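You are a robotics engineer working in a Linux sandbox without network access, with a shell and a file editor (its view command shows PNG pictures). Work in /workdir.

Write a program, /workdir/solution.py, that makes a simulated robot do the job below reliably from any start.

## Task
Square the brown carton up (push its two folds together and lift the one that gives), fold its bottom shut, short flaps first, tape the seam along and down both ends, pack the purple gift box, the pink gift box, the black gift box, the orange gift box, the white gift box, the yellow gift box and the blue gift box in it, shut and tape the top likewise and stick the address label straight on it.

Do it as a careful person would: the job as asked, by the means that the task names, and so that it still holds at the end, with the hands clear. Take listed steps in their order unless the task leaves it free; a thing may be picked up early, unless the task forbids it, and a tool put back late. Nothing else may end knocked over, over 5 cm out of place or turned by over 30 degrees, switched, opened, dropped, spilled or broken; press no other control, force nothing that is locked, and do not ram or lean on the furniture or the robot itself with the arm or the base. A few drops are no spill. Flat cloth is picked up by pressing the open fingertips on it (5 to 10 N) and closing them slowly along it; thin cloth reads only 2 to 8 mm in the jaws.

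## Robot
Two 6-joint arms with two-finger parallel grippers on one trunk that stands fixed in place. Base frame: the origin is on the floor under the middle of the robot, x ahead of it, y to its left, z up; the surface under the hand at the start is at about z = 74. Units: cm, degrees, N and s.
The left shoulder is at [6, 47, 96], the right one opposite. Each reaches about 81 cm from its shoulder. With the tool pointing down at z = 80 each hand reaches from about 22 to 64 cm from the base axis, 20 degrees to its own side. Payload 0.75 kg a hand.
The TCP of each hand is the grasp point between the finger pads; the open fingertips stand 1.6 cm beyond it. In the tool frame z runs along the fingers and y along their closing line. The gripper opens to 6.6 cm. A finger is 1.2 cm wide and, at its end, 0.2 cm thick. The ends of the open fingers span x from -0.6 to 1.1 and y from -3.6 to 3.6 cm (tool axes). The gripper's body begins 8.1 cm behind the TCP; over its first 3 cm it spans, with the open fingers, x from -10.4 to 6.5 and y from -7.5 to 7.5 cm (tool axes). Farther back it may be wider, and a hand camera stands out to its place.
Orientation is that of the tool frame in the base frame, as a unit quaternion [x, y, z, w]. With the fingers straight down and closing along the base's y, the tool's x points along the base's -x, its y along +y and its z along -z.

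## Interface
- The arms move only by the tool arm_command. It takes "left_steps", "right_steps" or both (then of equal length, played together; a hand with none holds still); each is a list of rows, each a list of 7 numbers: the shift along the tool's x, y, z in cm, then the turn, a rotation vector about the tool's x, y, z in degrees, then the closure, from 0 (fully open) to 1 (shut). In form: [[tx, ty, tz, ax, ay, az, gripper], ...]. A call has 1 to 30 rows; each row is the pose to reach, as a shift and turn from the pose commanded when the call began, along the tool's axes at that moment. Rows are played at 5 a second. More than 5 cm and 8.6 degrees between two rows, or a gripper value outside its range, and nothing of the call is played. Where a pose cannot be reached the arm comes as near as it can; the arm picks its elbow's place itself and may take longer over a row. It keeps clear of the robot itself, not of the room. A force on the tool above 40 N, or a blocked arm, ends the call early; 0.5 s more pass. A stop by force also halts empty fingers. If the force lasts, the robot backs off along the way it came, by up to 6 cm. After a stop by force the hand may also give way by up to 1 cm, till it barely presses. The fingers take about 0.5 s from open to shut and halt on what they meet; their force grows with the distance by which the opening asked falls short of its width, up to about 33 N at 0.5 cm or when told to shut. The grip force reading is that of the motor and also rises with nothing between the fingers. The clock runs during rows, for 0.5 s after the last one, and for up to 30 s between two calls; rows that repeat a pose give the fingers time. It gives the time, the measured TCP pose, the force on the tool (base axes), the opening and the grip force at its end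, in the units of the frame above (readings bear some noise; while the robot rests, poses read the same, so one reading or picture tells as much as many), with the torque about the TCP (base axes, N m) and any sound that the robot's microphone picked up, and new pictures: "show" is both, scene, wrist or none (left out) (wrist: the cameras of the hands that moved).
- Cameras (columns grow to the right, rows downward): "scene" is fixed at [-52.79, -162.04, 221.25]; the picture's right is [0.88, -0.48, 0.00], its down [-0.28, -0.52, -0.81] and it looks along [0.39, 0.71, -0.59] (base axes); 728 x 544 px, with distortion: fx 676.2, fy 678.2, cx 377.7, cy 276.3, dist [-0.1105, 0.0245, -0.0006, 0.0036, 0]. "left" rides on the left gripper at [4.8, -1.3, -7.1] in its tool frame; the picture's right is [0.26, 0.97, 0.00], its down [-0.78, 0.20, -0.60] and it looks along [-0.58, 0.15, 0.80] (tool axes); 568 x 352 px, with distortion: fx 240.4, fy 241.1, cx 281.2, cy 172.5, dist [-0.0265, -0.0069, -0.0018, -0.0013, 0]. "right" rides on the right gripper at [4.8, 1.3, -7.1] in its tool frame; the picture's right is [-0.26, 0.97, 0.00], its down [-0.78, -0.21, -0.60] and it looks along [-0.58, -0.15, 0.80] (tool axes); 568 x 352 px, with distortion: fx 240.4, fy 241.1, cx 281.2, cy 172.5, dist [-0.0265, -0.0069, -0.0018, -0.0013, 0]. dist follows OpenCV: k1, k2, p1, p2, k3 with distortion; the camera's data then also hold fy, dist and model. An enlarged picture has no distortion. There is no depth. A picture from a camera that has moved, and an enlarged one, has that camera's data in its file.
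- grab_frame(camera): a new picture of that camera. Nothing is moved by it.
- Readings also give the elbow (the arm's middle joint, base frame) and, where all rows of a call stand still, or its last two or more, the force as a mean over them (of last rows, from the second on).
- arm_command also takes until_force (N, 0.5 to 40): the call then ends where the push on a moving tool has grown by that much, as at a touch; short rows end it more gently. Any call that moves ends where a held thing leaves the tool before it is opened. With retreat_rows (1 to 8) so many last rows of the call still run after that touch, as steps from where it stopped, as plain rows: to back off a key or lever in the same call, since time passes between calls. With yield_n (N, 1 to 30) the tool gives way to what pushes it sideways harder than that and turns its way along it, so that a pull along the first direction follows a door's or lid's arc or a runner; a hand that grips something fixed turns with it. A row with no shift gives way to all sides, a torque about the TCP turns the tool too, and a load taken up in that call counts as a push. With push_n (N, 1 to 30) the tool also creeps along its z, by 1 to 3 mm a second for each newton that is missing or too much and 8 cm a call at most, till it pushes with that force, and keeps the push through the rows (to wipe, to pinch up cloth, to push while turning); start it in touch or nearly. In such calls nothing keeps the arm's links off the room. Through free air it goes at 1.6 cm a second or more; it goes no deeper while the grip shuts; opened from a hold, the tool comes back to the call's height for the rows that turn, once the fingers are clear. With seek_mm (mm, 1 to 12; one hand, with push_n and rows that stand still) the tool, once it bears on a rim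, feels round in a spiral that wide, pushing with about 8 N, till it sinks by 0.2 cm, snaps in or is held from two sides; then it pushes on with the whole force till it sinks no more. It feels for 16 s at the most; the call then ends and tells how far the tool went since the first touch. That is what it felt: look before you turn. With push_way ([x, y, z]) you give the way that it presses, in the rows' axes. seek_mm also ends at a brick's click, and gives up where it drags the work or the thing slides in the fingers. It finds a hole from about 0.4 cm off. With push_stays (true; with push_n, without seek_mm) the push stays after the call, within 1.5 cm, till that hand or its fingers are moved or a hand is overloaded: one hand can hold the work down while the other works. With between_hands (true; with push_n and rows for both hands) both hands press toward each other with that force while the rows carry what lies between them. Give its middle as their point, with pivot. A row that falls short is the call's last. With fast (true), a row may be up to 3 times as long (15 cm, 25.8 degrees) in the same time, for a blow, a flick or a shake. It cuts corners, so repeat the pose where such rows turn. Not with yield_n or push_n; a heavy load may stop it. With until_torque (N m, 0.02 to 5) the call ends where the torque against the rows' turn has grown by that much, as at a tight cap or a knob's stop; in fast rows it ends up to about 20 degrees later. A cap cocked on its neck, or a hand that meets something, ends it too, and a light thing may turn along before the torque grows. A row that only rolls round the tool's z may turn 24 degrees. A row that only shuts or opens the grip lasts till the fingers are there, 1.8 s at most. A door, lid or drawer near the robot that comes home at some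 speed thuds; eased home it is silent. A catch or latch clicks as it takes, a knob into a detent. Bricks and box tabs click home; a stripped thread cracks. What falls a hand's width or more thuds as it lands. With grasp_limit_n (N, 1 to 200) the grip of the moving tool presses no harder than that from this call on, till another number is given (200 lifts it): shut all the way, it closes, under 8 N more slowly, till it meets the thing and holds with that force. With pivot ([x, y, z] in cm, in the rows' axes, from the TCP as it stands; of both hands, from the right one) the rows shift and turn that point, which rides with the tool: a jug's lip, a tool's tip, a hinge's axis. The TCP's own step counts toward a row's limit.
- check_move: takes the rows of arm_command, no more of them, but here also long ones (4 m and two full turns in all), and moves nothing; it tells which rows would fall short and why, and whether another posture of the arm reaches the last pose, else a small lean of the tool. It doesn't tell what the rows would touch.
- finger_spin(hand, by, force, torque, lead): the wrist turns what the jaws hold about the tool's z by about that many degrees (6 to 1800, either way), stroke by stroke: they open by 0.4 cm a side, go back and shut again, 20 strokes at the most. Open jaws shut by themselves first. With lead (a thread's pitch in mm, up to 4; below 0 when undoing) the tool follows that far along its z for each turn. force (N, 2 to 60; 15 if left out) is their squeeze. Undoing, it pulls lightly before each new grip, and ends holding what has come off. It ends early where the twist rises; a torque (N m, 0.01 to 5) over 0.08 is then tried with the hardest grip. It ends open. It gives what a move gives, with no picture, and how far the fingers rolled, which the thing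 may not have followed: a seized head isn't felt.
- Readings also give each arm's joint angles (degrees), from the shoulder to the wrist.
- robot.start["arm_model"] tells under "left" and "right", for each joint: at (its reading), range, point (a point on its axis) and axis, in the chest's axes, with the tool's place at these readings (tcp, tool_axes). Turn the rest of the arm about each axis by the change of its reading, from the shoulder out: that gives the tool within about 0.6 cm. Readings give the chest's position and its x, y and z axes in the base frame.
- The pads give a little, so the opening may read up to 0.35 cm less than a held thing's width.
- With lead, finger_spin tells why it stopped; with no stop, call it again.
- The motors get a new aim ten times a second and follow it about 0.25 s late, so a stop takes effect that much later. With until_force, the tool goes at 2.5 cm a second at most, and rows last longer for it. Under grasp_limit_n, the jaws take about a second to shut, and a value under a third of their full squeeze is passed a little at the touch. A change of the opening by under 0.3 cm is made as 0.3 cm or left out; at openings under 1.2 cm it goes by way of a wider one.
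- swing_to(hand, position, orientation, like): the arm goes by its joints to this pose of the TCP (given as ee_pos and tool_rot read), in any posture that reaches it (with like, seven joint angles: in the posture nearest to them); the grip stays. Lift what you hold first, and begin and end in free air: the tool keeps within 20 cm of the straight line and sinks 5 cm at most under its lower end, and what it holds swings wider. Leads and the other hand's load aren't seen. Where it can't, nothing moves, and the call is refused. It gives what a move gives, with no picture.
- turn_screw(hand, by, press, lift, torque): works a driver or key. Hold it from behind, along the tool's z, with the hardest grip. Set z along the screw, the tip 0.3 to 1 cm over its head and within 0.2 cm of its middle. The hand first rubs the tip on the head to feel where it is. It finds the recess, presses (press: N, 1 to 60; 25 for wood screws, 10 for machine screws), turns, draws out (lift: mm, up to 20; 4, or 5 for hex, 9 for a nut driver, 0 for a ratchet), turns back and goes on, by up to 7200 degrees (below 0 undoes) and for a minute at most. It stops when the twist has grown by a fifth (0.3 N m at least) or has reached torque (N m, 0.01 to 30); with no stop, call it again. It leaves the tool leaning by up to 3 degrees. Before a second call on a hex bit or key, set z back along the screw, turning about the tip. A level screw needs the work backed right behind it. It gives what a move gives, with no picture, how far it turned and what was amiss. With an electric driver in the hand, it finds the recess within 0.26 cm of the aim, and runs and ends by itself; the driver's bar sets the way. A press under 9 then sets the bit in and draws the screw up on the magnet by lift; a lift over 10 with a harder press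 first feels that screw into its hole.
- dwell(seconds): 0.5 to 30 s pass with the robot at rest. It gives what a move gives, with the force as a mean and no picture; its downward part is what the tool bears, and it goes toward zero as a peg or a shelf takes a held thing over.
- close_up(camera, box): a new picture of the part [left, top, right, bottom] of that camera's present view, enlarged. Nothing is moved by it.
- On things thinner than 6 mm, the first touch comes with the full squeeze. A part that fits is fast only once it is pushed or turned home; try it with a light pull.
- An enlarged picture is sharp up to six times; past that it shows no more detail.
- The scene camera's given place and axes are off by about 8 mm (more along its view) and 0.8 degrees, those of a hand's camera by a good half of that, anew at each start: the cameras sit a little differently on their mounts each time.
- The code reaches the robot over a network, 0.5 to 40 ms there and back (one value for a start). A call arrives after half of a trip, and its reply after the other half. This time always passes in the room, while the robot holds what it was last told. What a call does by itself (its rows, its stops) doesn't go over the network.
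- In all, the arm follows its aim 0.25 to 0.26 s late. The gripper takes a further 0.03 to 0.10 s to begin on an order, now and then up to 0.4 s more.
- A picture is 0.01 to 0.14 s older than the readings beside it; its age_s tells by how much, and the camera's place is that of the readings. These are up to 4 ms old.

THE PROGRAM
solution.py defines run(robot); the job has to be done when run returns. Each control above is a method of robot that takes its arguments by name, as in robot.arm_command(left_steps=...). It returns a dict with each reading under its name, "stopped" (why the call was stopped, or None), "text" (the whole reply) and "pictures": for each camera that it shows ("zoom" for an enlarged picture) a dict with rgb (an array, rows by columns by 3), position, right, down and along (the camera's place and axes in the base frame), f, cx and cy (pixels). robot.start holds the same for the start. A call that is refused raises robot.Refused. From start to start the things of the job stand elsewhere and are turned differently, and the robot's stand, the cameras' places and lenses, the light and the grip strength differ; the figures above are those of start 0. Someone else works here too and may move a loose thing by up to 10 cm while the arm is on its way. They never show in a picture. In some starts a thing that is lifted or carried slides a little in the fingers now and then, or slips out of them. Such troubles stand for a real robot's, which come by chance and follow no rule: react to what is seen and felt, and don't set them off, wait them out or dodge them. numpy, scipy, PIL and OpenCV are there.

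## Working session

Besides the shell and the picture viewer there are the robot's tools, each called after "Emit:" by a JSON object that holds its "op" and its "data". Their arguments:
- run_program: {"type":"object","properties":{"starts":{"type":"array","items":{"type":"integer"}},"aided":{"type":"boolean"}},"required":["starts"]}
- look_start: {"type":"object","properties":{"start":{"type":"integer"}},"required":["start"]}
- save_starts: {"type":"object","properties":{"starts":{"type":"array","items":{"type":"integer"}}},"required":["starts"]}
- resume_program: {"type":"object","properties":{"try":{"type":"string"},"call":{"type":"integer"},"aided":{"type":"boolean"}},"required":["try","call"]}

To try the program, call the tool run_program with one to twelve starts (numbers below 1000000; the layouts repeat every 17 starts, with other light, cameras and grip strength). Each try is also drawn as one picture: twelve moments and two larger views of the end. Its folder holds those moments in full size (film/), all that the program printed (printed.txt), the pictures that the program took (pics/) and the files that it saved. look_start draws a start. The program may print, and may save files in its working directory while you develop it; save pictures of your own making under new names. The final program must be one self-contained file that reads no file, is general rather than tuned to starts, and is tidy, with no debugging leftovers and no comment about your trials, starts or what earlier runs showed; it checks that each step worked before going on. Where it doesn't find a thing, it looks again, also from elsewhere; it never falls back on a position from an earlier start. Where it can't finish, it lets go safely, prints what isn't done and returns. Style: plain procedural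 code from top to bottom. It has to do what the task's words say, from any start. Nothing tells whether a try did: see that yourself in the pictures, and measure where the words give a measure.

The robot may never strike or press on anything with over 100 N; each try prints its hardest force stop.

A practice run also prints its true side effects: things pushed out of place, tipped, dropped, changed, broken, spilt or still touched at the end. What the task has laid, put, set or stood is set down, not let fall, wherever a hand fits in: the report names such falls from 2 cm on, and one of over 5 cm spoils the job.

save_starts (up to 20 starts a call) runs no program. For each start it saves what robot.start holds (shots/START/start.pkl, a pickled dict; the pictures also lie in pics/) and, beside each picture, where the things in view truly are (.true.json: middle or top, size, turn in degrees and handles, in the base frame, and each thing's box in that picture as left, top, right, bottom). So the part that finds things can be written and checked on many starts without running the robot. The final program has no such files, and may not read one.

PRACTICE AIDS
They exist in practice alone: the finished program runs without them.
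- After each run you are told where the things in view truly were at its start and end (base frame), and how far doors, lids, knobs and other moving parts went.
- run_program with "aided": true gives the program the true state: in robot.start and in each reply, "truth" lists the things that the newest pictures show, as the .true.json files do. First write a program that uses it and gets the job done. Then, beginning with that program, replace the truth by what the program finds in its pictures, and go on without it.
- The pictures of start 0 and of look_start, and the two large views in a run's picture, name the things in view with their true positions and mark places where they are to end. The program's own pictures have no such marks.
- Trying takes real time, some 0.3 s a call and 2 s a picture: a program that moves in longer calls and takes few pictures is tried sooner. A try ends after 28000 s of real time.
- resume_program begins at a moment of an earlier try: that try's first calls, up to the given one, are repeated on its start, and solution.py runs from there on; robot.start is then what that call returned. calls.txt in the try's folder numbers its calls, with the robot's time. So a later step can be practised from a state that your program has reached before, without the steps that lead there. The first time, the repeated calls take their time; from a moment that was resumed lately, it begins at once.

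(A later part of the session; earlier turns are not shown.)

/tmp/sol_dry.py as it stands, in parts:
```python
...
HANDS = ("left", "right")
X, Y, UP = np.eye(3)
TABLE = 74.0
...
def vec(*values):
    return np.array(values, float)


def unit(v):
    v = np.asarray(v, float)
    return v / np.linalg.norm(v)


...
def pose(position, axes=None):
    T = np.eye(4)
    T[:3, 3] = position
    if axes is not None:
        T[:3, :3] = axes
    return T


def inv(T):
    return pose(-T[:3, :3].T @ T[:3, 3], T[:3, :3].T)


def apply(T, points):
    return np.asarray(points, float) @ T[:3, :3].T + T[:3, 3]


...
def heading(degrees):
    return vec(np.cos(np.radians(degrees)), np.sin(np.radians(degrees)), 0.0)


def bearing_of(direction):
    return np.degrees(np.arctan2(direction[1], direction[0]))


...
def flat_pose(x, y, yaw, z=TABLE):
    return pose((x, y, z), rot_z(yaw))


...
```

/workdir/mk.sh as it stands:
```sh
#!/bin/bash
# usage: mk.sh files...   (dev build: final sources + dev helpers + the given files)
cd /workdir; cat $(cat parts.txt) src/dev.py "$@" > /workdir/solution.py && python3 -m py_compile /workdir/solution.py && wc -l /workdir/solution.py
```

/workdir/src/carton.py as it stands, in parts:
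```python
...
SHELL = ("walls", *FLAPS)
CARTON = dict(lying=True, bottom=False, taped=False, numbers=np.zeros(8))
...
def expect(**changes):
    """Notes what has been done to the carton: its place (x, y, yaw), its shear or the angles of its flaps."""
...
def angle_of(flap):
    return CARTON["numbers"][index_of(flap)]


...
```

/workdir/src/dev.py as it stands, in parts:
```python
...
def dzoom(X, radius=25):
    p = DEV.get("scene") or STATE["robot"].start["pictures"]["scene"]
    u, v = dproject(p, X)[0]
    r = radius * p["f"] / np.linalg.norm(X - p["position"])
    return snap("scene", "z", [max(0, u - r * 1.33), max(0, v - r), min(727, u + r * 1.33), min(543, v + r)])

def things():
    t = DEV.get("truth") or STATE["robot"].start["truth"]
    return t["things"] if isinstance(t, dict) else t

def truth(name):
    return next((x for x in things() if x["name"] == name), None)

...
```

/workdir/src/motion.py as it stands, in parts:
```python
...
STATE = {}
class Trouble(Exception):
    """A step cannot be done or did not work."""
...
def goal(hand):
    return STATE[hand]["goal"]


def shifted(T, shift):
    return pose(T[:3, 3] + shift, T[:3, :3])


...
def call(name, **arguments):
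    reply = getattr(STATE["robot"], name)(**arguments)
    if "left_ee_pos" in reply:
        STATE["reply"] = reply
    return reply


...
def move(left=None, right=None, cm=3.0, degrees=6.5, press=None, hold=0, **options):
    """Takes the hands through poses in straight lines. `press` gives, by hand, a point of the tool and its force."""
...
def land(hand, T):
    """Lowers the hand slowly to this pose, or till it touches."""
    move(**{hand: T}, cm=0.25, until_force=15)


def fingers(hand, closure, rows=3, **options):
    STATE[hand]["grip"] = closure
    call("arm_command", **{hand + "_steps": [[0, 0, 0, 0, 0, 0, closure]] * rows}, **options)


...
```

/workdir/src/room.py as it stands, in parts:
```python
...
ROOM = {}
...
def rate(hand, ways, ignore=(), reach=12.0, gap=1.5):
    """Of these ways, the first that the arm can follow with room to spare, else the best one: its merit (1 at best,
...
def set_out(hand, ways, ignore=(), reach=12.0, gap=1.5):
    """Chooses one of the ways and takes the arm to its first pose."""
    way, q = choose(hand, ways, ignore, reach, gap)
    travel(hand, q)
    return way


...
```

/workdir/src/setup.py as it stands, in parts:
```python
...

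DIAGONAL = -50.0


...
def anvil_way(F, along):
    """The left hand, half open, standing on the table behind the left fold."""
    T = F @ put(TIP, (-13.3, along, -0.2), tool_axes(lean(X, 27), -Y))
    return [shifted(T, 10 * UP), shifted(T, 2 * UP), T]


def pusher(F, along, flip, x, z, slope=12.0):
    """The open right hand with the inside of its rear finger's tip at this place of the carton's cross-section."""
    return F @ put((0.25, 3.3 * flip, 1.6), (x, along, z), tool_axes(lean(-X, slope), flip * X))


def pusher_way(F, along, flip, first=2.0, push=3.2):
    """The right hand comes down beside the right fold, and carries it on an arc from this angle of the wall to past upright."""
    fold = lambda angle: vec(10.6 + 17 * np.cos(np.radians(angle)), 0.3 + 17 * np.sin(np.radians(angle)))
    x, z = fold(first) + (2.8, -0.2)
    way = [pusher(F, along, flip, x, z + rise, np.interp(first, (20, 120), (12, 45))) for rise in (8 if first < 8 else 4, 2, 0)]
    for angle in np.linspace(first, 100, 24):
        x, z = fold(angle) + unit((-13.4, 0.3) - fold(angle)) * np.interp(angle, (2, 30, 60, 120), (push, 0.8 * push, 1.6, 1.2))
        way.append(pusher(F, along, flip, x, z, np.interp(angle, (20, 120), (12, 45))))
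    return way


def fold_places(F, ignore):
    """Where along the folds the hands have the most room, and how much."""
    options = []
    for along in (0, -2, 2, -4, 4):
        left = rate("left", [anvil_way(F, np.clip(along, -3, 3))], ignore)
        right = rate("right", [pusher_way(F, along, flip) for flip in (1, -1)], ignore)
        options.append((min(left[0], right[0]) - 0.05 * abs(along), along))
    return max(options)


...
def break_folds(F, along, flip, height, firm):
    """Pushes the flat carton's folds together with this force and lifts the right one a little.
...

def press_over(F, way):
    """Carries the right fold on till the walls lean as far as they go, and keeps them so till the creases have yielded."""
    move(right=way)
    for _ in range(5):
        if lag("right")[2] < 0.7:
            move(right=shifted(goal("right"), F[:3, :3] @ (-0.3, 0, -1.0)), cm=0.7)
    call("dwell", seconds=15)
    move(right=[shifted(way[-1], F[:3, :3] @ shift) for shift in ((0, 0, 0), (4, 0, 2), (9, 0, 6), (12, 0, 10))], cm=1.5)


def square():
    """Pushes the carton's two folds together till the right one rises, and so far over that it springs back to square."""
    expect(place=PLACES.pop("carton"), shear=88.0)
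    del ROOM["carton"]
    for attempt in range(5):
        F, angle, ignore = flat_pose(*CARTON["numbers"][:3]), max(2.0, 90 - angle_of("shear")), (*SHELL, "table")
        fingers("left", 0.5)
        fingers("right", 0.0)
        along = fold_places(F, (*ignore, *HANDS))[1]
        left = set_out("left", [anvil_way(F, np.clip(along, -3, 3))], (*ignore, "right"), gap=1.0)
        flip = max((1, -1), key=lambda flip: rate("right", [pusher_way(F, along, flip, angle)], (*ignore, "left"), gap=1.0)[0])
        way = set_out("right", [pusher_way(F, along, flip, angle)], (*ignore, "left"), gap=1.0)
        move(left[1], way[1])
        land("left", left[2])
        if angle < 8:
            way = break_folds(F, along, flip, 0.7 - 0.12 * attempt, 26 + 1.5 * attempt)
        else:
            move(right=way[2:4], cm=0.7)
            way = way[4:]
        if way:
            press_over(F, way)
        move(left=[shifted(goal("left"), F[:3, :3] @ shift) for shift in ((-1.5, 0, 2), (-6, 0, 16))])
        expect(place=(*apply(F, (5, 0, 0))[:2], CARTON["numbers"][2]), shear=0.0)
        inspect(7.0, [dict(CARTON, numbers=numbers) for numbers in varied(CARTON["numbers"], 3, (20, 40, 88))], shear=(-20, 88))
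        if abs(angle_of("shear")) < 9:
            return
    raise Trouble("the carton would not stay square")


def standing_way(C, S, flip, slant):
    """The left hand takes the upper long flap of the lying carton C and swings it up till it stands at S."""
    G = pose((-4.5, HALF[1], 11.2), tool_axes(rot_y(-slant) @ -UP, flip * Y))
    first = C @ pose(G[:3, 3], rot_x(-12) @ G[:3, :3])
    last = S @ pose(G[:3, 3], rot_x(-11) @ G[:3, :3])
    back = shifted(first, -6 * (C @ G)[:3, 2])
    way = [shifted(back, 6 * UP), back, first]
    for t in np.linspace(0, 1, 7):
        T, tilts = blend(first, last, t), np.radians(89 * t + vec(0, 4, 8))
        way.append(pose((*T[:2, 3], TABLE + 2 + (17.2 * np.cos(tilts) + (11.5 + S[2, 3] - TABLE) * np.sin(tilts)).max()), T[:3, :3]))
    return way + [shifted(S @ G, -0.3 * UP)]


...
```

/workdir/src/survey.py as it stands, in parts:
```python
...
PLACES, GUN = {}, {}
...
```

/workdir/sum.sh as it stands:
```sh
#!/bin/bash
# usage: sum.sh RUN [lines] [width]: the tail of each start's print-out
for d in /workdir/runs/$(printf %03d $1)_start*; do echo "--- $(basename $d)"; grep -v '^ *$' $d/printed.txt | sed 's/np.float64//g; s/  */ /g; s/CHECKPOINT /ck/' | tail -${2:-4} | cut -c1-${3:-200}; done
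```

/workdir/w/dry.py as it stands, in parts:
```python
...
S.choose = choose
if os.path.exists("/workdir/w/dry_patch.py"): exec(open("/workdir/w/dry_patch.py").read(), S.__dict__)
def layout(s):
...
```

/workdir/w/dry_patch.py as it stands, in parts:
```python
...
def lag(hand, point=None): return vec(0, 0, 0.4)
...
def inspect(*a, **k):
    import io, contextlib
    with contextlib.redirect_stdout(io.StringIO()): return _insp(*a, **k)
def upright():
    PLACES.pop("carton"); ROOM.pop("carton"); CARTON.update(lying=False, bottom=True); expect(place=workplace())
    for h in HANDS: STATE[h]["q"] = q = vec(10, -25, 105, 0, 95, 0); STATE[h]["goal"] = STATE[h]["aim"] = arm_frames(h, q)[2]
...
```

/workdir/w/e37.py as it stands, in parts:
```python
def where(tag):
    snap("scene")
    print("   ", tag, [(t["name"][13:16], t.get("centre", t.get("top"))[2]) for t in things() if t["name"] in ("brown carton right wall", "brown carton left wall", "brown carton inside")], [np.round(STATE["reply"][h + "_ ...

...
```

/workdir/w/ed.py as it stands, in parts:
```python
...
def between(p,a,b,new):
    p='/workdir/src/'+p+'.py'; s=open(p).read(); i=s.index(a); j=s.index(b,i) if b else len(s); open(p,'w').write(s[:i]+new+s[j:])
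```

Emit:
{"op": "run_program", "data": {"starts": [104,16,111,13], "aided": true}}

```text
start 104: the program ran to its end; ended at 194 s after 125 calls; force stops 1, the hardest at 40 N; side effects: none; picture: runs/119_start104/film.png
truly, at the start (base frame, cm): brown carton middle [35.0, 10.5, 74.2], turned -87.0 degrees; purple gift box middle [31.8, 29.1, 75.9], turned -179.0 degrees; brown carton inside top [30.6, 10.3, 82.8], turned -87.0 degrees; pink gift box middle [31.4, 37.2, 75.9], turned -99.0 degrees; black gift box middle [55.4, 19.5, 75.9], turned -118.0 degrees; orange gift box middle [27.0, 49.0, 75.9], turned -161.0 degrees; white gift box middle [31.1, -44.7, 75.9], turned 70.0 degrees; yellow gift box middle [57.7, -18.4, 75.9], turned -91.0 degrees; blue gift box middle [53.0, -41.2, 75.9], turned -175.0 degrees; address label middle [44.8, 34.6, 81.5], turned -102.0 degrees; brown carton back wall middle [35.8, -6.5, 75.2], turned to 178.0 degrees (shut 90.0, open 0.0); label feeder middle [47.4, 34.0, 77.7], turned -102.0 degrees; brown carton back bottom flap middle [26.5, -6.9, 75.2], turned to 0.0 degrees (shut 90.0, open 0.0); brown carton back top flap middle [45.2, -6.0, 75.2], turned to 0.0 degrees (shut 90.0, open 0.0); brown carton left wall middle [34.9, 14.0, 74.9], turned to 2.0 degrees (shut 90.0, open 0.0); brown carton left top flap middle [43.9, 14.4, 74.9], turned to 0.0 degrees (shut 90.0, open 0.0)
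truly, at the end (base frame, cm): brown carton middle [34.9, 11.4, 74.2], turned -96.0 degrees; purple gift box middle [41.0, 50.0, 75.9], turned -176.0 degrees; pink gift box middle [31.4, 37.2, 75.9], turned -99.0 degrees; orange gift box middle [27.0, 49.0, 75.9], turned -161.0 degrees; white gift box middle [31.1, -44.7, 75.9], turned 70.0 degrees; yellow gift box middle [42.8, -41.8, 75.9], turned -83.0 degrees; blue gift box middle [53.0, -41.2, 75.9], turned -175.0 degrees; address label middle [45.0, 35.5, 81.5], turned -105.0 degrees; brown carton left bottom flap middle [27.4, 25.0, 82.8], turned to 0.3 degrees (shut 90.0, open 0.0); red tape gun middle [45.8, -29.9, 76.9], turned 1.0 degrees; label feeder middle [47.5, 34.8, 77.7], turned -105.0 degrees; brown carton right wall middle [33.6, -0.2, 82.9], turned to 93.6 degrees (shut 90.0, open 0.0); brown carton right top flap middle [42.6, -1.2, 82.8], turned to 0.0 degrees (shut 90.0, open 0.0); brown carton back bottom flap middle [25.7, 13.5, 91.5], turned to 0.0 degrees (shut 90.0, open 0.0); brown carton back wall middle [35.0, 12.5, 91.5], turned to 86.4 degrees (shut 90.0, open 0.0); brown carton right bottom flap middle [24.7, 0.8, 82.8], turned to -0.3 degrees (shut 90.0, open 0.0)
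truly, parts that move: brown carton back wall turns from 90 (shut) to 0 (open) degrees: 178 at the start, 45 to 178 on the way, 86.4 at the end; brown carton back bottom flap turns from 90 (shut) to 0 (open) degrees: 0 at the start, 0 to 0 on the way, 0 at the end; brown carton back top flap turns from 90 (shut) to 0 (open) degrees: 0 at the start, -3.5 to 0 on the way, -1.2 at the end; brown carton left wall turns from 90 (shut) to 0 (open) degrees: 2 at the start, 2 to 108.1 on the way, 93.6 at the end; brown carton left top flap turns from 90 (shut) to 0 (open) degrees: 0 at the start, 0 to 0 on the way, 0 at the end; brown carton front bottom flap turns from 90 (shut) to 0 (open) degrees: 0 at the start, 0 to 1.3 on the way, 1.3 at the end; brown carton front top flap turns from 90 (shut) to 0 (open) degrees: 0 at the start, 0 to 0 on the way, 0 at the end; brown carton left bottom flap turns from 90 (shut) to 0 (open) degrees: 0 at the start, 0 to 0.3 on the way, 0.3 at the end

start 16: the program ran to its end; ended at 181 s after 105 calls; force stops 0; side effects: none; picture: runs/119_start16/film.png
truly, at the start (base frame, cm): brown carton middle [41.7, 14.0, 74.2], turned -99.0 degrees; purple gift box middle [33.8, 35.4, 75.9], turned 133.0 degrees; brown carton inside top [37.3, 14.7, 82.8], turned -99.0 degrees; pink gift box middle [23.8, 7.2, 75.9], turned -96.0 degrees; black gift box middle [44.5, 51.4, 75.9], turned -22.0 degrees; orange gift box middle [29.4, 48.3, 75.9], turned -25.0 degrees; white gift box middle [72.1, -32.1, 75.9], turned 28.0 degrees; yellow gift box middle [51.0, -40.5, 75.9], turned 69.0 degrees; blue gift box middle [61.6, -37.9, 75.9], turned 155.0 degrees; address label middle [62.4, 30.8, 81.5], turned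 -97.0 degrees; brown carton left bottom flap middle [33.4, 18.9, 74.9], turned to 0.0 degrees (shut 90.0, open 0.0); brown carton left wall middle [42.3, 17.5, 74.9], turned to 2.0 degrees (shut 90.0, open 0.0); brown carton front bottom flap middle [32.5, 15.5, 74.2], turned to 0.0 degrees (shut 90.0, open 0.0); brown carton back bottom flap middle [29.7, -1.2, 75.2], turned to 0.0 degrees (shut 90.0, open 0.0); brown carton right bottom flap middle [29.5, -4.8, 74.5], turned to -0.0 degrees (shut 90.0, open 0.0); brown carton back wall middle [39.0, -2.8, 75.2], turned to 178.0 degrees (shut 90.0, open 0.0)
truly, at the end (base frame, cm): brown carton middle [46.5, 37.2, 74.2], turned -101.0 degrees; purple gift box middle [36.0, 54.1, 75.9], turned 179.0 degrees; brown carton inside top [42.0, 38.1, 82.9], turned -101.0 degrees; pink gift box middle [53.6, 50.7, 75.9], turned 77.0 degrees; black gift box middle [44.6, 52.5, 75.9], turned -11.0 degrees; orange gift box middle [29.4, 48.3, 75.9], turned -25.0 degrees; white gift box middle [72.1, -32.1, 75.9], turned 28.0 degrees; yellow gift box middle [51.0, -40.5, 75.9], turned 69.0 degrees; blue gift box middle [61.6, -37.9, 75.9], turned 155.0 degrees; address label middle [62.4, 30.8, 82.4], turned -97.0 degrees; brown carton left bottom flap middle [38.6, 43.8, 78.9], turned to 0.5 degrees (shut 90.0, open 0.0); brown carton left wall middle [47.4, 42.0, 79.0], turned to 31.3 degrees (shut 90.0, open 0.0); brown carton back bottom flap middle [34.3, 24.9, 83.4], turned to 0.0 degrees (shut 90.0, open 0.0); brown carton back wall middle [43.5, 23.0, 83.4], turned to 148.7 degrees (shut 90.0, open 0.0); brown carton left top flap middle [56.2, 40.2, 79.1], turned to -1.2 degrees (shut 90.0, open 0.0); brown carton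 front bottom flap middle [37.3, 39.1, 74.2], turned to 0.4 degrees (shut 90.0, open 0.0)
truly, parts that move: brown carton left bottom flap turns from 90 (shut) to 0 (open) degrees: 0 at the start, 0 to 0.5 on the way, 0.5 at the end; brown carton left wall turns from 90 (shut) to 0 (open) degrees: 2 at the start, 2 to 80.5 on the way, 31.3 at the end; brown carton front bottom flap turns from 90 (shut) to 0 (open) degrees: 0 at the start, 0 to 0.4 on the way, 0.4 at the end; brown carton back bottom flap turns from 90 (shut) to 0 (open) degrees: 0 at the start, 0 to 0 on the way, 0 at the end; brown carton right bottom flap turns from 90 (shut) to 0 (open) degrees: -0 at the start, -0 to -0 on the way, -0 at the end; brown carton back wall turns from 90 (shut) to 0 (open) degrees: 178 at the start, 99.5 to 178 on the way, 148.7 at the end; brown carton left top flap turns from 90 (shut) to 0 (open) degrees: 0 at the start, -1.2 to 0 on the way, -1.2 at the end; brown carton front top flap turns from 90 (shut) to 0 (open) degrees: 0 at the start, 0 to 0 on the way, 0 at the end

start 111: the program ran to its end; ended at 205 s after 131 calls; force stops 0; side effects: none; picture: runs/119_start111/film.png
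truly, at the start (base frame, cm): brown carton middle [31.7, 3.4, 74.2], turned -70.0 degrees; purple gift box middle [29.1, 25.8, 75.9], turned -6.0 degrees; brown carton inside top [27.5, 1.9, 82.8], turned -70.0 degrees; pink gift box middle [25.9, 41.0, 75.9], turned -132.0 degrees; black gift box middle [37.9, 23.2, 75.9], turned -122.0 degrees; orange gift box middle [35.5, 36.3, 75.9], turned 116.0 degrees; white gift box middle [36.6, -48.9, 75.9], turned -130.0 degrees; yellow gift box middle [48.9, -55.7, 75.9], turned 14.0 degrees; blue gift box middle [27.2, -50.7, 75.9], turned 168.0 degrees; address label middle [49.3, 25.2, 81.5], turned -53.0 degrees; brown carton left wall middle [30.5, 6.7, 74.9], turned to 2.0 degrees (shut 90.0, open 0.0); brown carton left top flap middle [38.9, 9.8, 74.9], turned to 0.0 degrees (shut 90.0, open 0.0); brown carton back bottom flap middle [28.7, -15.8, 75.2], turned to 0.0 degrees (shut 90.0, open 0.0); brown carton back wall middle [37.5, -12.6, 75.2], turned to 178.0 degrees (shut 90.0, open 0.0); brown carton front top flap middle [40.5, 6.6, 74.2], turned to 0.0 degrees (shut 90.0, open 0.0); brown carton left bottom flap middle [22.0, 3.6, 74.9], turned to 0.0 degrees (shut 90.0, open 0.0)
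truly, at the end (base frame, cm): brown carton middle [32.5, 7.3, 74.2], turned -83.0 degrees; purple gift box middle [46.1, 42.5, 75.9], turned -97.0 degrees; brown carton inside top [28.1, 6.8, 82.8], turned -83.0 degrees; pink gift box middle [25.9, 41.0, 75.9], turned -132.0 degrees; black gift box middle [33.7, 50.3, 75.9], turned -174.0 degrees; orange gift box middle [35.5, 36.3, 75.9], turned 116.0 degrees; white gift box middle [36.6, -48.9, 75.9], turned -130.0 degrees; yellow gift box middle [48.9, -55.7, 75.9], turned 14.0 degrees; blue gift box middle [27.2, -50.7, 75.9], turned 168.0 degrees; address label middle [49.3, 25.2, 81.5], turned -53.0 degrees; brown carton left wall middle [31.1, 19.9, 82.8], turned to 93.0 degrees (shut 90.0, open 0.0); brown carton left bottom flap middle [22.2, 18.8, 82.8], turned to 0.7 degrees (shut 90.0, open 0.0); brown carton left top flap middle [40.1, 20.1, 82.9], turned to 10.5 degrees (shut 90.0, open 0.0); red tape gun middle [41.3, -35.1, 76.9], turned 9.0 degrees; brown carton right wall middle [33.9, -4.3, 82.9], turned to 93.0 degrees (shut 90.0, open 0.0); brown carton back wall middle [32.4, 8.3, 91.5], turned to 87.0 degrees (shut 90.0, open 0.0)
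truly, parts that move: brown carton left wall turns from 90 (shut) to 0 (open) degrees: 2 at the start, 2 to 93 on the way, 93 at the end; brown carton left top flap turns from 90 (shut) to 0 (open) degrees: 0 at the start, 0 to 10.5 on the way, 10.5 at the end; brown carton back bottom flap turns from 90 (shut) to 0 (open) degrees: 0 at the start, -8.8 to 0 on the way, -1.2 at the end; brown carton back wall turns from 90 (shut) to 0 (open) degrees: 178 at the start, 45 to 178 on the way, 87 at the end; brown carton front top flap turns from 90 (shut) to 0 (open) degrees: 0 at the start, 0 to 0 on the way, 0 at the end; brown carton left bottom flap turns from 90 (shut) to 0 (open) degrees: 0 at the start, 0 to 3.4 on the way, 0.7 at the end; brown carton back top flap turns from 90 (shut) to 0 (open) degrees: 0 at the start, 0 to 0 on the way, 0 at the end; brown carton front bottom flap turns from 90 (shut) to 0 (open) degrees: 0 at the start, 0 to 1.2 on the way, 1.2 at the end

start 13: the program ran to its end; ended at 190 s after 122 calls; force stops 0; side effects: none; picture: runs/119_start13/film.png
truly, at the start (base frame, cm): brown carton middle [35.3, 12.4, 74.2], turned -95.0 degrees; purple gift box middle [32.6, 39.8, 75.9], turned -39.0 degrees; brown carton inside top [30.8, 12.8, 82.8], turned -95.0 degrees; pink gift box middle [49.6, 48.6, 75.9], turned 112.0 degrees; black gift box middle [41.4, 31.1, 75.9], turned -146.0 degrees; orange gift box middle [26.4, 31.0, 75.9], turned -63.0 degrees; white gift box middle [37.0, -37.5, 75.9], turned 162.0 degrees; yellow gift box middle [53.9, -1.4, 75.9], turned -42.0 degrees; blue gift box middle [61.2, -40.1, 75.9], turned -97.0 degrees; address label middle [54.3, 33.0, 81.5], turned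 -81.0 degrees; brown carton back wall middle [33.9, -4.5, 75.2], turned to 178.0 degrees (shut 90.0, open 0.0); brown carton back top flap middle [43.3, -5.3, 75.2], turned to 0.0 degrees (shut 90.0, open 0.0); brown carton back bottom flap middle [24.6, -3.7, 75.2], turned to 0.0 degrees (shut 90.0, open 0.0); label feeder middle [56.8, 33.4, 77.7], turned -81.0 degrees; brown carton left wall middle [35.6, 15.9, 74.9], turned to 2.0 degrees (shut 90.0, open 0.0); red tape gun middle [39.9, -24.3, 76.9], turned -6.0 degrees
truly, at the end (base frame, cm): brown carton middle [33.6, 33.1, 74.2], turned -82.0 degrees; purple gift box middle [31.6, 48.3, 75.9], turned -60.0 degrees; brown carton inside top [29.2, 32.5, 82.8], turned -82.0 degrees; pink gift box middle [49.6, 48.6, 75.9], turned 112.0 degrees; black gift box middle [36.0, 52.1, 75.9], turned -171.0 degrees; orange gift box middle [23.8, 46.4, 75.9], turned -82.0 degrees; white gift box middle [37.0, -37.5, 75.9], turned 162.0 degrees; yellow gift box middle [47.5, -42.1, 75.9], turned -83.0 degrees; blue gift box middle [61.2, -40.1, 75.9], turned -97.0 degrees; address label middle [54.3, 33.0, 81.5], turned -81.0 degrees; brown carton left top flap middle [41.9, 39.2, 79.1], turned to 0.0 degrees (shut 90.0, open 0.0); brown carton left wall middle [33.0, 38.0, 79.1], turned to 32.3 degrees (shut 90.0, open 0.0); red tape gun middle [39.9, -24.3, 76.9], turned -6.0 degrees; brown carton back top flap middle [44.8, 20.1, 83.6], turned to 0.1 degrees (shut 90.0, open 0.0); brown carton front top flap middle [42.9, 34.3, 74.2], turned to 0.0 degrees (shut 90.0, open 0.0); label feeder middle [56.8, 33.4, 77.7], turned -81.0 degrees
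truly, parts that move: brown carton back wall turns from 90 (shut) to 0 (open) degrees: 178 at the start, 77.1 to 178 on the way, 147.7 at the end; brown carton back top flap turns from 90 (shut) to 0 (open) degrees: 0 at the start, 0 to 0.1 on the way, 0.1 at the end; brown carton back bottom flap turns from 90 (shut) to 0 (open) degrees: 0 at the start, 0 to 0.1 on the way, 0.1 at the end; brown carton left wall turns from 90 (shut) to 0 (open) degrees: 2 at the start, 2 to 102.9 on the way, 32.3 at the end; brown carton front top flap turns from 90 (shut) to 0 (open) degrees: 0 at the start, 0 to 0 on the way, 0 at the end; brown carton left top flap turns from 90 (shut) to 0 (open) degrees: 0 at the start, 0 to 0 on the way, 0 at the end; brown carton left bottom flap turns from 90 (shut) to 0 (open) degrees: 0 at the start, 0 to 0 on the way, 0 at the end; brown carton front bottom flap turns from 90 (shut) to 0 (open) degrees: 0 at the start, 0 to 0 on the way, 0 at the end
```

```bash
cd /workdir; ./sum.sh 119 13 200
```

```text
--- 119_start104
stopped: stopped in row 8 (left hand): the force on the tool changed by as much as was asked; the commanded pose now lies on the row's line, as far along as the tool got
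stopped: stopped in row 14 (right hand): the force on the tool changed by as much as was asked; the commanded pose now lies on the row's line, as far along as the tool got
up C (array([-1.3, -0.8, 0.4]), 1, 1) [('left', 86)] lagR [0.1 0.6 1.4] F [ 7. -2. 12.]
alone C (array([-1.4, -1. , 0.2]), 2, 0) [('back', 95)] lagR [-0.2 0.6 1.4] F [ 6. -2. 10.]
mid C (array([-1.4, -1. , 0.2]), 2, 0) [('back', 72)] lagR [-0.1 0.4 1.4] F [ 4. -2. 7.]
arc C (array([-0.4, -1.1, 0.4]), -6, 2) [('right', 135)] lagR [0.5 0.2 1.3] F [ 30. -15. 16.]
stopped: stopped in row 2 (right hand): the force on the tool passed its limit at 40 N (the readings are from after the stop); the commanded pose is now the measured one
press C (array([-0.8, -1.1, 0.4]), -6, 1) [('right', 135)] lagR [ 0. 0. -0.] F [ 3. -3. 2.]
press C (array([-0.8, -1.1, 0.4]), -6, 2) [('right', 135)] lagR [0.3 0. 0.8] F [ 29. -16. 11.]
press C (array([-1.5, -1. , 0.4]), -6, 2) [('right', 135)] lagR [0.1 0.1 1.4] F [ 22. -13. 13.]
off C (array([-1.1, -1.1, 0.2]), -8, 0) [('left', 94)] lagR [-0.1 -0. -0.2] F [-6. 5. -1.]
TROUBLE 118 end ['whole', 'square', 'press_over']
ck118
--- 119_start111
== 0 lay_ready t=141 ck92
stopped: stopped in row 8 (left hand): the force on the tool changed by as much as was asked; the commanded pose now lies on the row's line, as far along as the tool got
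stopped: stopped in row 14 (right hand): the force on the tool changed by as much as was asked; the commanded pose now lies on the row's line, as far along as the tool got
up C (array([-1.5, 1.2, 0.5]), 0, 2) [('left', 85)] lagR [0. 0.5 1.2] F [ 6. -2. 11.]
alone C (array([-1.6, 1.1, 0.3]), 0, 1) [('back', 95)] lagR [-0.2 0.5 1.3] F [ 6. -3. 10.]
mid C (array([-5.8, -0.3, 0.2]), 1, 0) [('right', 93)] lagR [0.1 0.1 0.2] F [ 4. -3. 2.]
arc C (array([-3.4, -0.6, 0.6]), -1, 2) [('right', 132)] lagR [ 0.7 0.4 -0.3] F [12. -7. 2.]
press C (array([-3.2, -0.7, 0.7]), -1, 2) [('right', 135)] lagR [0.6 0.4 0.1] F [14. -7. 6.]
press C (array([-3.7, -0.6, 0.5]), -1, 2) [('right', 135)] lagR [0.5 0.5 0.7] F [15. -7. 11.]
press C (array([-4. , -0.5, 0.3]), -2, 1) [('right', 135)] lagR [0.3 0.6 1.1] F [15. -8. 14.]
off C (array([-4.3, -0.8, 0.2]), -3, 0) [('left', 93)] lagR [-0.1 -0. -0.3] F [-2. 3. -2.]
TROUBLE 124 end ['whole', 'square', 'press_over']
ck124
--- 119_start13
== 0 lay_ready t=126 ck82
stopped: stopped in row 8 (left hand): the force on the tool changed by as much as was asked; the commanded pose now lies on the row's line, as far along as the tool got
stopped: stopped in row 14 (right hand): the force on the tool changed by as much as was asked; the commanded pose now lies on the row's line, as far along as the tool got
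up C None [('left', 84)] lagR [0.1 0.7 1.3] F [ 8. -3. 9.]
alone C None [('back', 96)] lagR [-0.1 0.6 1.4] F [ 6. -2. 8.]
mid C (array([-2.5, 0. , 0.2]), 4, 0) [('right', 103)] lagR [ 0.1 -0. 0. ] F [10. -5. 1.]
arc C (array([-17.1, -2.2, 0.2]), 12, 0) [('right', 65)] lagR [0.1 0.2 0.1] F [10. -5. 2.]
press C (array([-18.4, -2.7, 0.2]), 12, 0) [('right', 59)] lagR [ 0.1 0.2 -0.1] F [10. -5. 1.]
press C (array([-19.3, -2.8, 0.2]), 13, 0) [('right', 56)] lagR [0. 0.2 0. ] F [10. -5. 2.]
press C (array([-20.1, -3.1, 0.2]), 13, 0) [('right', 51)] lagR [ 0.2 0.2 -0. ] F [10. -5. 2.]
off C (array([-20.3, -3.4, 0.2]), 13, 0) [('back', 148)] lagR [-0.2 0.1 -0.1] F [-7. 5. 0.]
TROUBLE 115 end ['whole', 'square', 'press_over']
ck115
--- 119_start16
== 0 lay_ready t=118 ck66
stopped: stopped in row 8 (left hand): the force on the tool changed by as much as was asked; the commanded pose now lies on the row's line, as far along as the tool got
stopped: stopped in row 14 (right hand): the force on the tool changed by as much as was asked; the commanded pose now lies on the row's line, as far along as the tool got
up C (array([-1. , -0.2, 1.2]), -2, 4) [('left', 80)] lagR [ 0.2 0.3 -0.2] F [10. -4. -1.]
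alone C (array([-8.1, 0. , 1.9]), -1, 8) [('right', 47)] lagR [-0. 0. -0.1] F [ 2. -0. 1.]
mid C (array([-15.1, 0.1, 1.6]), -2, 7) [('right', 46)] lagR [ 0.1 -0.1 -0.3] F [ 9. -3. -0.]
arc C (array([-22.8, 0.3, 0.2]), -2, 0) [('right', 46)] lagR [ 0.1 -0.1 -0.4] F [10. -5. 0.]
press C (array([-23.2, 0.3, 0.2]), -2, 0) [('right', 45)] lagR [ 0.1 -0. -0.2] F [10. -3. 1.]
press C (array([-23.6, 0.4, 0.2]), -3, 0) [('right', 43)] lagR [ 0. -0. -0.2] F [12. -5. 1.]
press C (array([-23.8, 0.3, 0.2]), -3, 0) [('right', 42)] lagR [-0. -0. -0.2] F [10. -5. 1.]
off C (array([-23.9, 0.2, 0.2]), -1, 0) [('back', 149)] lagR [-0.1 -0.1 -0.1] F [-7. 4. -0.]
TROUBLE 98 end ['whole', 'square', 'press_over']
ck98
```

```bash
cd /workdir; cp src/setup.py w/setup_before_vblock.py; python3 - <<'EOF'
import sys; sys.path.insert(0,'/workdir/w'); from ed import *
between('setup','def pusher_way(','def fold_places(','''def pushing(F, along, flip, angle, push=3.2):
    """The right hand against the right fold when the walls stand at this angle.
    From 60 degrees on, the fold lies between the fingertips, and the front one bears on the upper wall."""
    wall = heading(angle)[:2]
    fold = (10.6, 0.3) + 17 * wall
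    inward = unit((-13.4, 0.3) - fold) * np.interp(angle, (2, 30, 60, 135), (push, 0.8 * push, 1.6, 1.2))
    x, z = fold + inward - wall * np.interp(angle, (30, 60, 100, 135), (0, 2.4, 2.7, 3.9))
    return pusher(F, along, flip, x, z, np.interp(angle, (20, 60), (12, 27)))


def pusher_way(F, along, flip, first=2.0, push=3.2):
    """The right hand comes down beside the right fold, and carries it on an arc from this angle of the wall to nearly upright."""
    x, z = (13.4, 0.1) + 17 * heading(first)[:2]
    way = [pusher(F, along, flip, x, z + rise, np.interp(first, (20, 60), (12, 27))) for rise in (8 if first < 8 else 4, 2, 0)]
    return way + [pushing(F, along, flip, angle, push) for angle in np.linspace(first, 80, 19)]


def leaning_way(F, along, flip):
    """From there, with the carton slid to the right, the hand rolls the upper wall over to the left."""
    return [pushing(F @ pose(SLIDE), along, flip, angle) for angle in np.linspace(80, 135, 12)]


''')
sub('setup','DIAGONAL = -50.0\n','DIAGONAL, SLIDE = -50.0, vec(7.0, 0, 0)\n')
sub('setup','right = rate("right", [pusher_way(F, along, flip) for flip in (1, -1)], ignore)','right = rate("right", [pusher_way(F, along, flip) + leaning_way(F, along, flip) for flip in (1, -1)], ignore)')
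between('setup','def press_over(','def standing_way(','''def press_over(F, way):
    """The hands slide the opened carton to the start of this way. The right one then presses it on the table, leans
    its walls over as far as they go, and keeps them so till the creases have yielded."""
    aside = lambda hand, shift: shifted(goal(hand), F[:3, :3] @ shift)
    move(left=aside("left", UP), cm=1.0)
    move(aside("left", SLIDE), aside("right", SLIDE), cm=1.0)
    bear_down(1.1)
    move(left=[aside("left", shift) for shift in ((-1.5, 0, 2), (-8, 0, 22))])
    way = [shifted(T, goal("right")[:3, 3] - way[0][:3, 3]) for T in way]
    move(right=way[1:], cm=1.5)
    bear_down(1.3)
    call("dwell", seconds=15)
    move(right=way[:3:-1], cm=1.5)
    move(right=[aside("right", shift) for shift in ((2.5, 0, 3), (7, 0, 9))], cm=1.5)


def bear_down(cm):
    """Lowers the right hand's aim till it lies this far under the hand."""
    for _ in range(6):
        if lag("right")[2] < cm:
            move(right=shifted(goal("right"), -0.5 * UP), cm=0.5)


def square():
    """Pushes the carton's two folds together till the right one rises, and so far over that it springs back to square."""
    expect(place=PLACES.pop("carton"), shear=88.0)
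    del ROOM["carton"]
    for attempt in range(5):
        F, angle, ignore = flat_pose(*CARTON["numbers"][:3]), np.clip(90 - angle_of("shear"), 2, 78), (*SHELL, "table")
        fingers("left", 0.5)
        fingers("right", 0.0)
        along = fold_places(F, (*ignore, *HANDS))[1]
        left = set_out("left", [anvil_way(F, np.clip(along, -3, 3))], (*ignore, "right"), gap=1.0)
        whole = {flip: pusher_way(F, along, flip, angle) + leaning_way(F, along, flip) for flip in (1, -1)}
        flip = max(whole, key=lambda flip: rate("right", [whole[flip]], (*ignore, "left"), gap=1.0)[0])
        set_out("right", [whole[flip]], (*ignore, "left"), gap=1.0)
        way = pusher_way(F, along, flip, angle)
        move(left[1], way[1])
        land("left", left[2])
        way = break_folds(F, along, flip, 0.7 - 0.12 * attempt, 26 + 1.5 * attempt) if angle < 8 else way[2:]
        if way:
            move(right=way, cm=1.5)
            press_over(F, leaning_way(F, along, flip))
            expect(place=(*apply(F, SLIDE - 1.5 * X)[:2], CARTON["numbers"][2]), shear=0.0)
        else:
            move(left=[shifted(goal("left"), F[:3, :3] @ shift) for shift in ((-1.5, 0, 2), (-6, 0, 16))])
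        inspect(7.0, [dict(CARTON, numbers=np.where(np.arange(8) == 3, shear, CARTON["numbers"])) for shear in (20, 45, 88)], shear=(-20, 88))
        if -14 < angle_of("shear") < 9:
            return
    raise Trouble("the carton would not stay square")


''')
EOF
cat > w/e69.py <<'EOF'

def tell(tag, F):
    dzoom(apply(F, (0, 0, 8)), 24)
    c = truth("brown carton"); walls = [x for x in things() if x["name"].endswith("wall")]
    w = [(x["name"].split()[2], round(x["now"])) for x in walls if "now" in x][:1]
    print(tag, "C", c and (apply(inv(F), c["centre"]).round(1), round(c["yaw"] - bearing_of(F[:3, 0])), c.get("tilt")), w, "lagR", (lag("right") @ F[:3, :3]).round(1), "F", np.round(np.array(STATE["reply"]["right_wrist_force"]) @ F[:3, :3]), "z %.1f" % (goal("right")[2, 3] - TABLE))

def press_over(F, way):
    aside = lambda hand, shift: shifted(goal(hand), F[:3, :3] @ shift)
    tell("up", F)
    move(left=aside("left", UP), cm=1.0)
    move(aside("left", SLIDE), aside("right", SLIDE), cm=1.0); tell("slid", F)
    bear_down(1.1)
    move(left=[aside("left", shift) for shift in ((-1.5, 0, 2), (-8, 0, 22))]); tell("alone", F)
    way = [shifted(T, goal("right")[:3, 3] - way[0][:3, 3]) for T in way]
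    move(right=way[1:7], cm=1.5); tell("mid", F)
    move(right=way[7:], cm=1.5); tell("arc", F)
    bear_down(1.3); tell("down", F)
    call("dwell", seconds=15)
    move(right=way[:3:-1], cm=1.5)
    move(right=[aside("right", shift) for shift in ((2.5, 0, 3), (7, 0, 9))], cm=1.5); tell("off", F)

def trial(robot):
    whole(robot, last=2)
EOF
./mk.sh; OMP_NUM_THREADS=1 timeout 550 python3 -u w/dry.py 'DEV["tell"]=0.3; lay_ready(); square()' 2>&1 | cut -c1-220; ./mk.sh w/e69.py
```

```text
2645 /workdir/solution.py
start 0 [slide [ 34.   3. -77.]->[ 36.   3. -77.]] (pink->[46. 48.]) ok 64 calls 32s
start 1 [slide [ 41.  -0. -88.]->[ 46.  -0. -82.]] (black->[28. 24.]) ok 60 calls 36s
start 2 (yellow->[ 44. -50.]) (black->[52. 50.]) (purple->[40. 48.]) ok 85 calls 32s
start 3 (black->[52. 46.]) ok 56 calls 2s
start 4 (orange->[36. 32.]) (black->[42. 42.]) ok 65 calls 2s
start 5 (black->[52. 42.]) ok 57 calls 61s
start 6 [slide [ 44.   2. -90.]->[ 46.   4. -82.]] (black->[52. 42.]) ok 64 calls 62s
start 7 (black->[50. 42.]) ok 55 calls 29s
start 8 [slide [ 38.   3. -80.]->[ 44.   9. -90.]] (black->[52. 40.]) ok 62 calls 48s
start 9 [slide [ 31.   3. -70.]->[ 34.   3. -82.]] (purple->[46. 42.]) (black->[34. 50.]) ok 76 calls 24s
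start 10 [slide [ 37.   2. -73.]->[ 45.   7. -90.]] (purple->[44. 40.]) (orange->[50. 52.]) (black->[32. 48.]) ok 90 calls 48s
start 11 [slide [ 35.  11. -69.]->[ 37.  11. -69.]] (black->[52. 50.]) ok 62 calls 46s
start 12 (purple->[36. 52.]) ok 54 calls 30s
start 13 (yellow->[ 48. -42.]) (black->[36. 52.]) ok 67 calls 26s
start 14 [slide [ 46.   3. -89.]->[ 46.   6. -90.]] (pink->[30. 28.]) ok 64 calls 14s
start 15 [slide [ 41.  12. -63.]->[ 44.  10. -90.]] (orange->[36. 52.]) (black->[52. 52.]) ok 74 calls 27s
start 16 
2669 /workdir/solution.py
```

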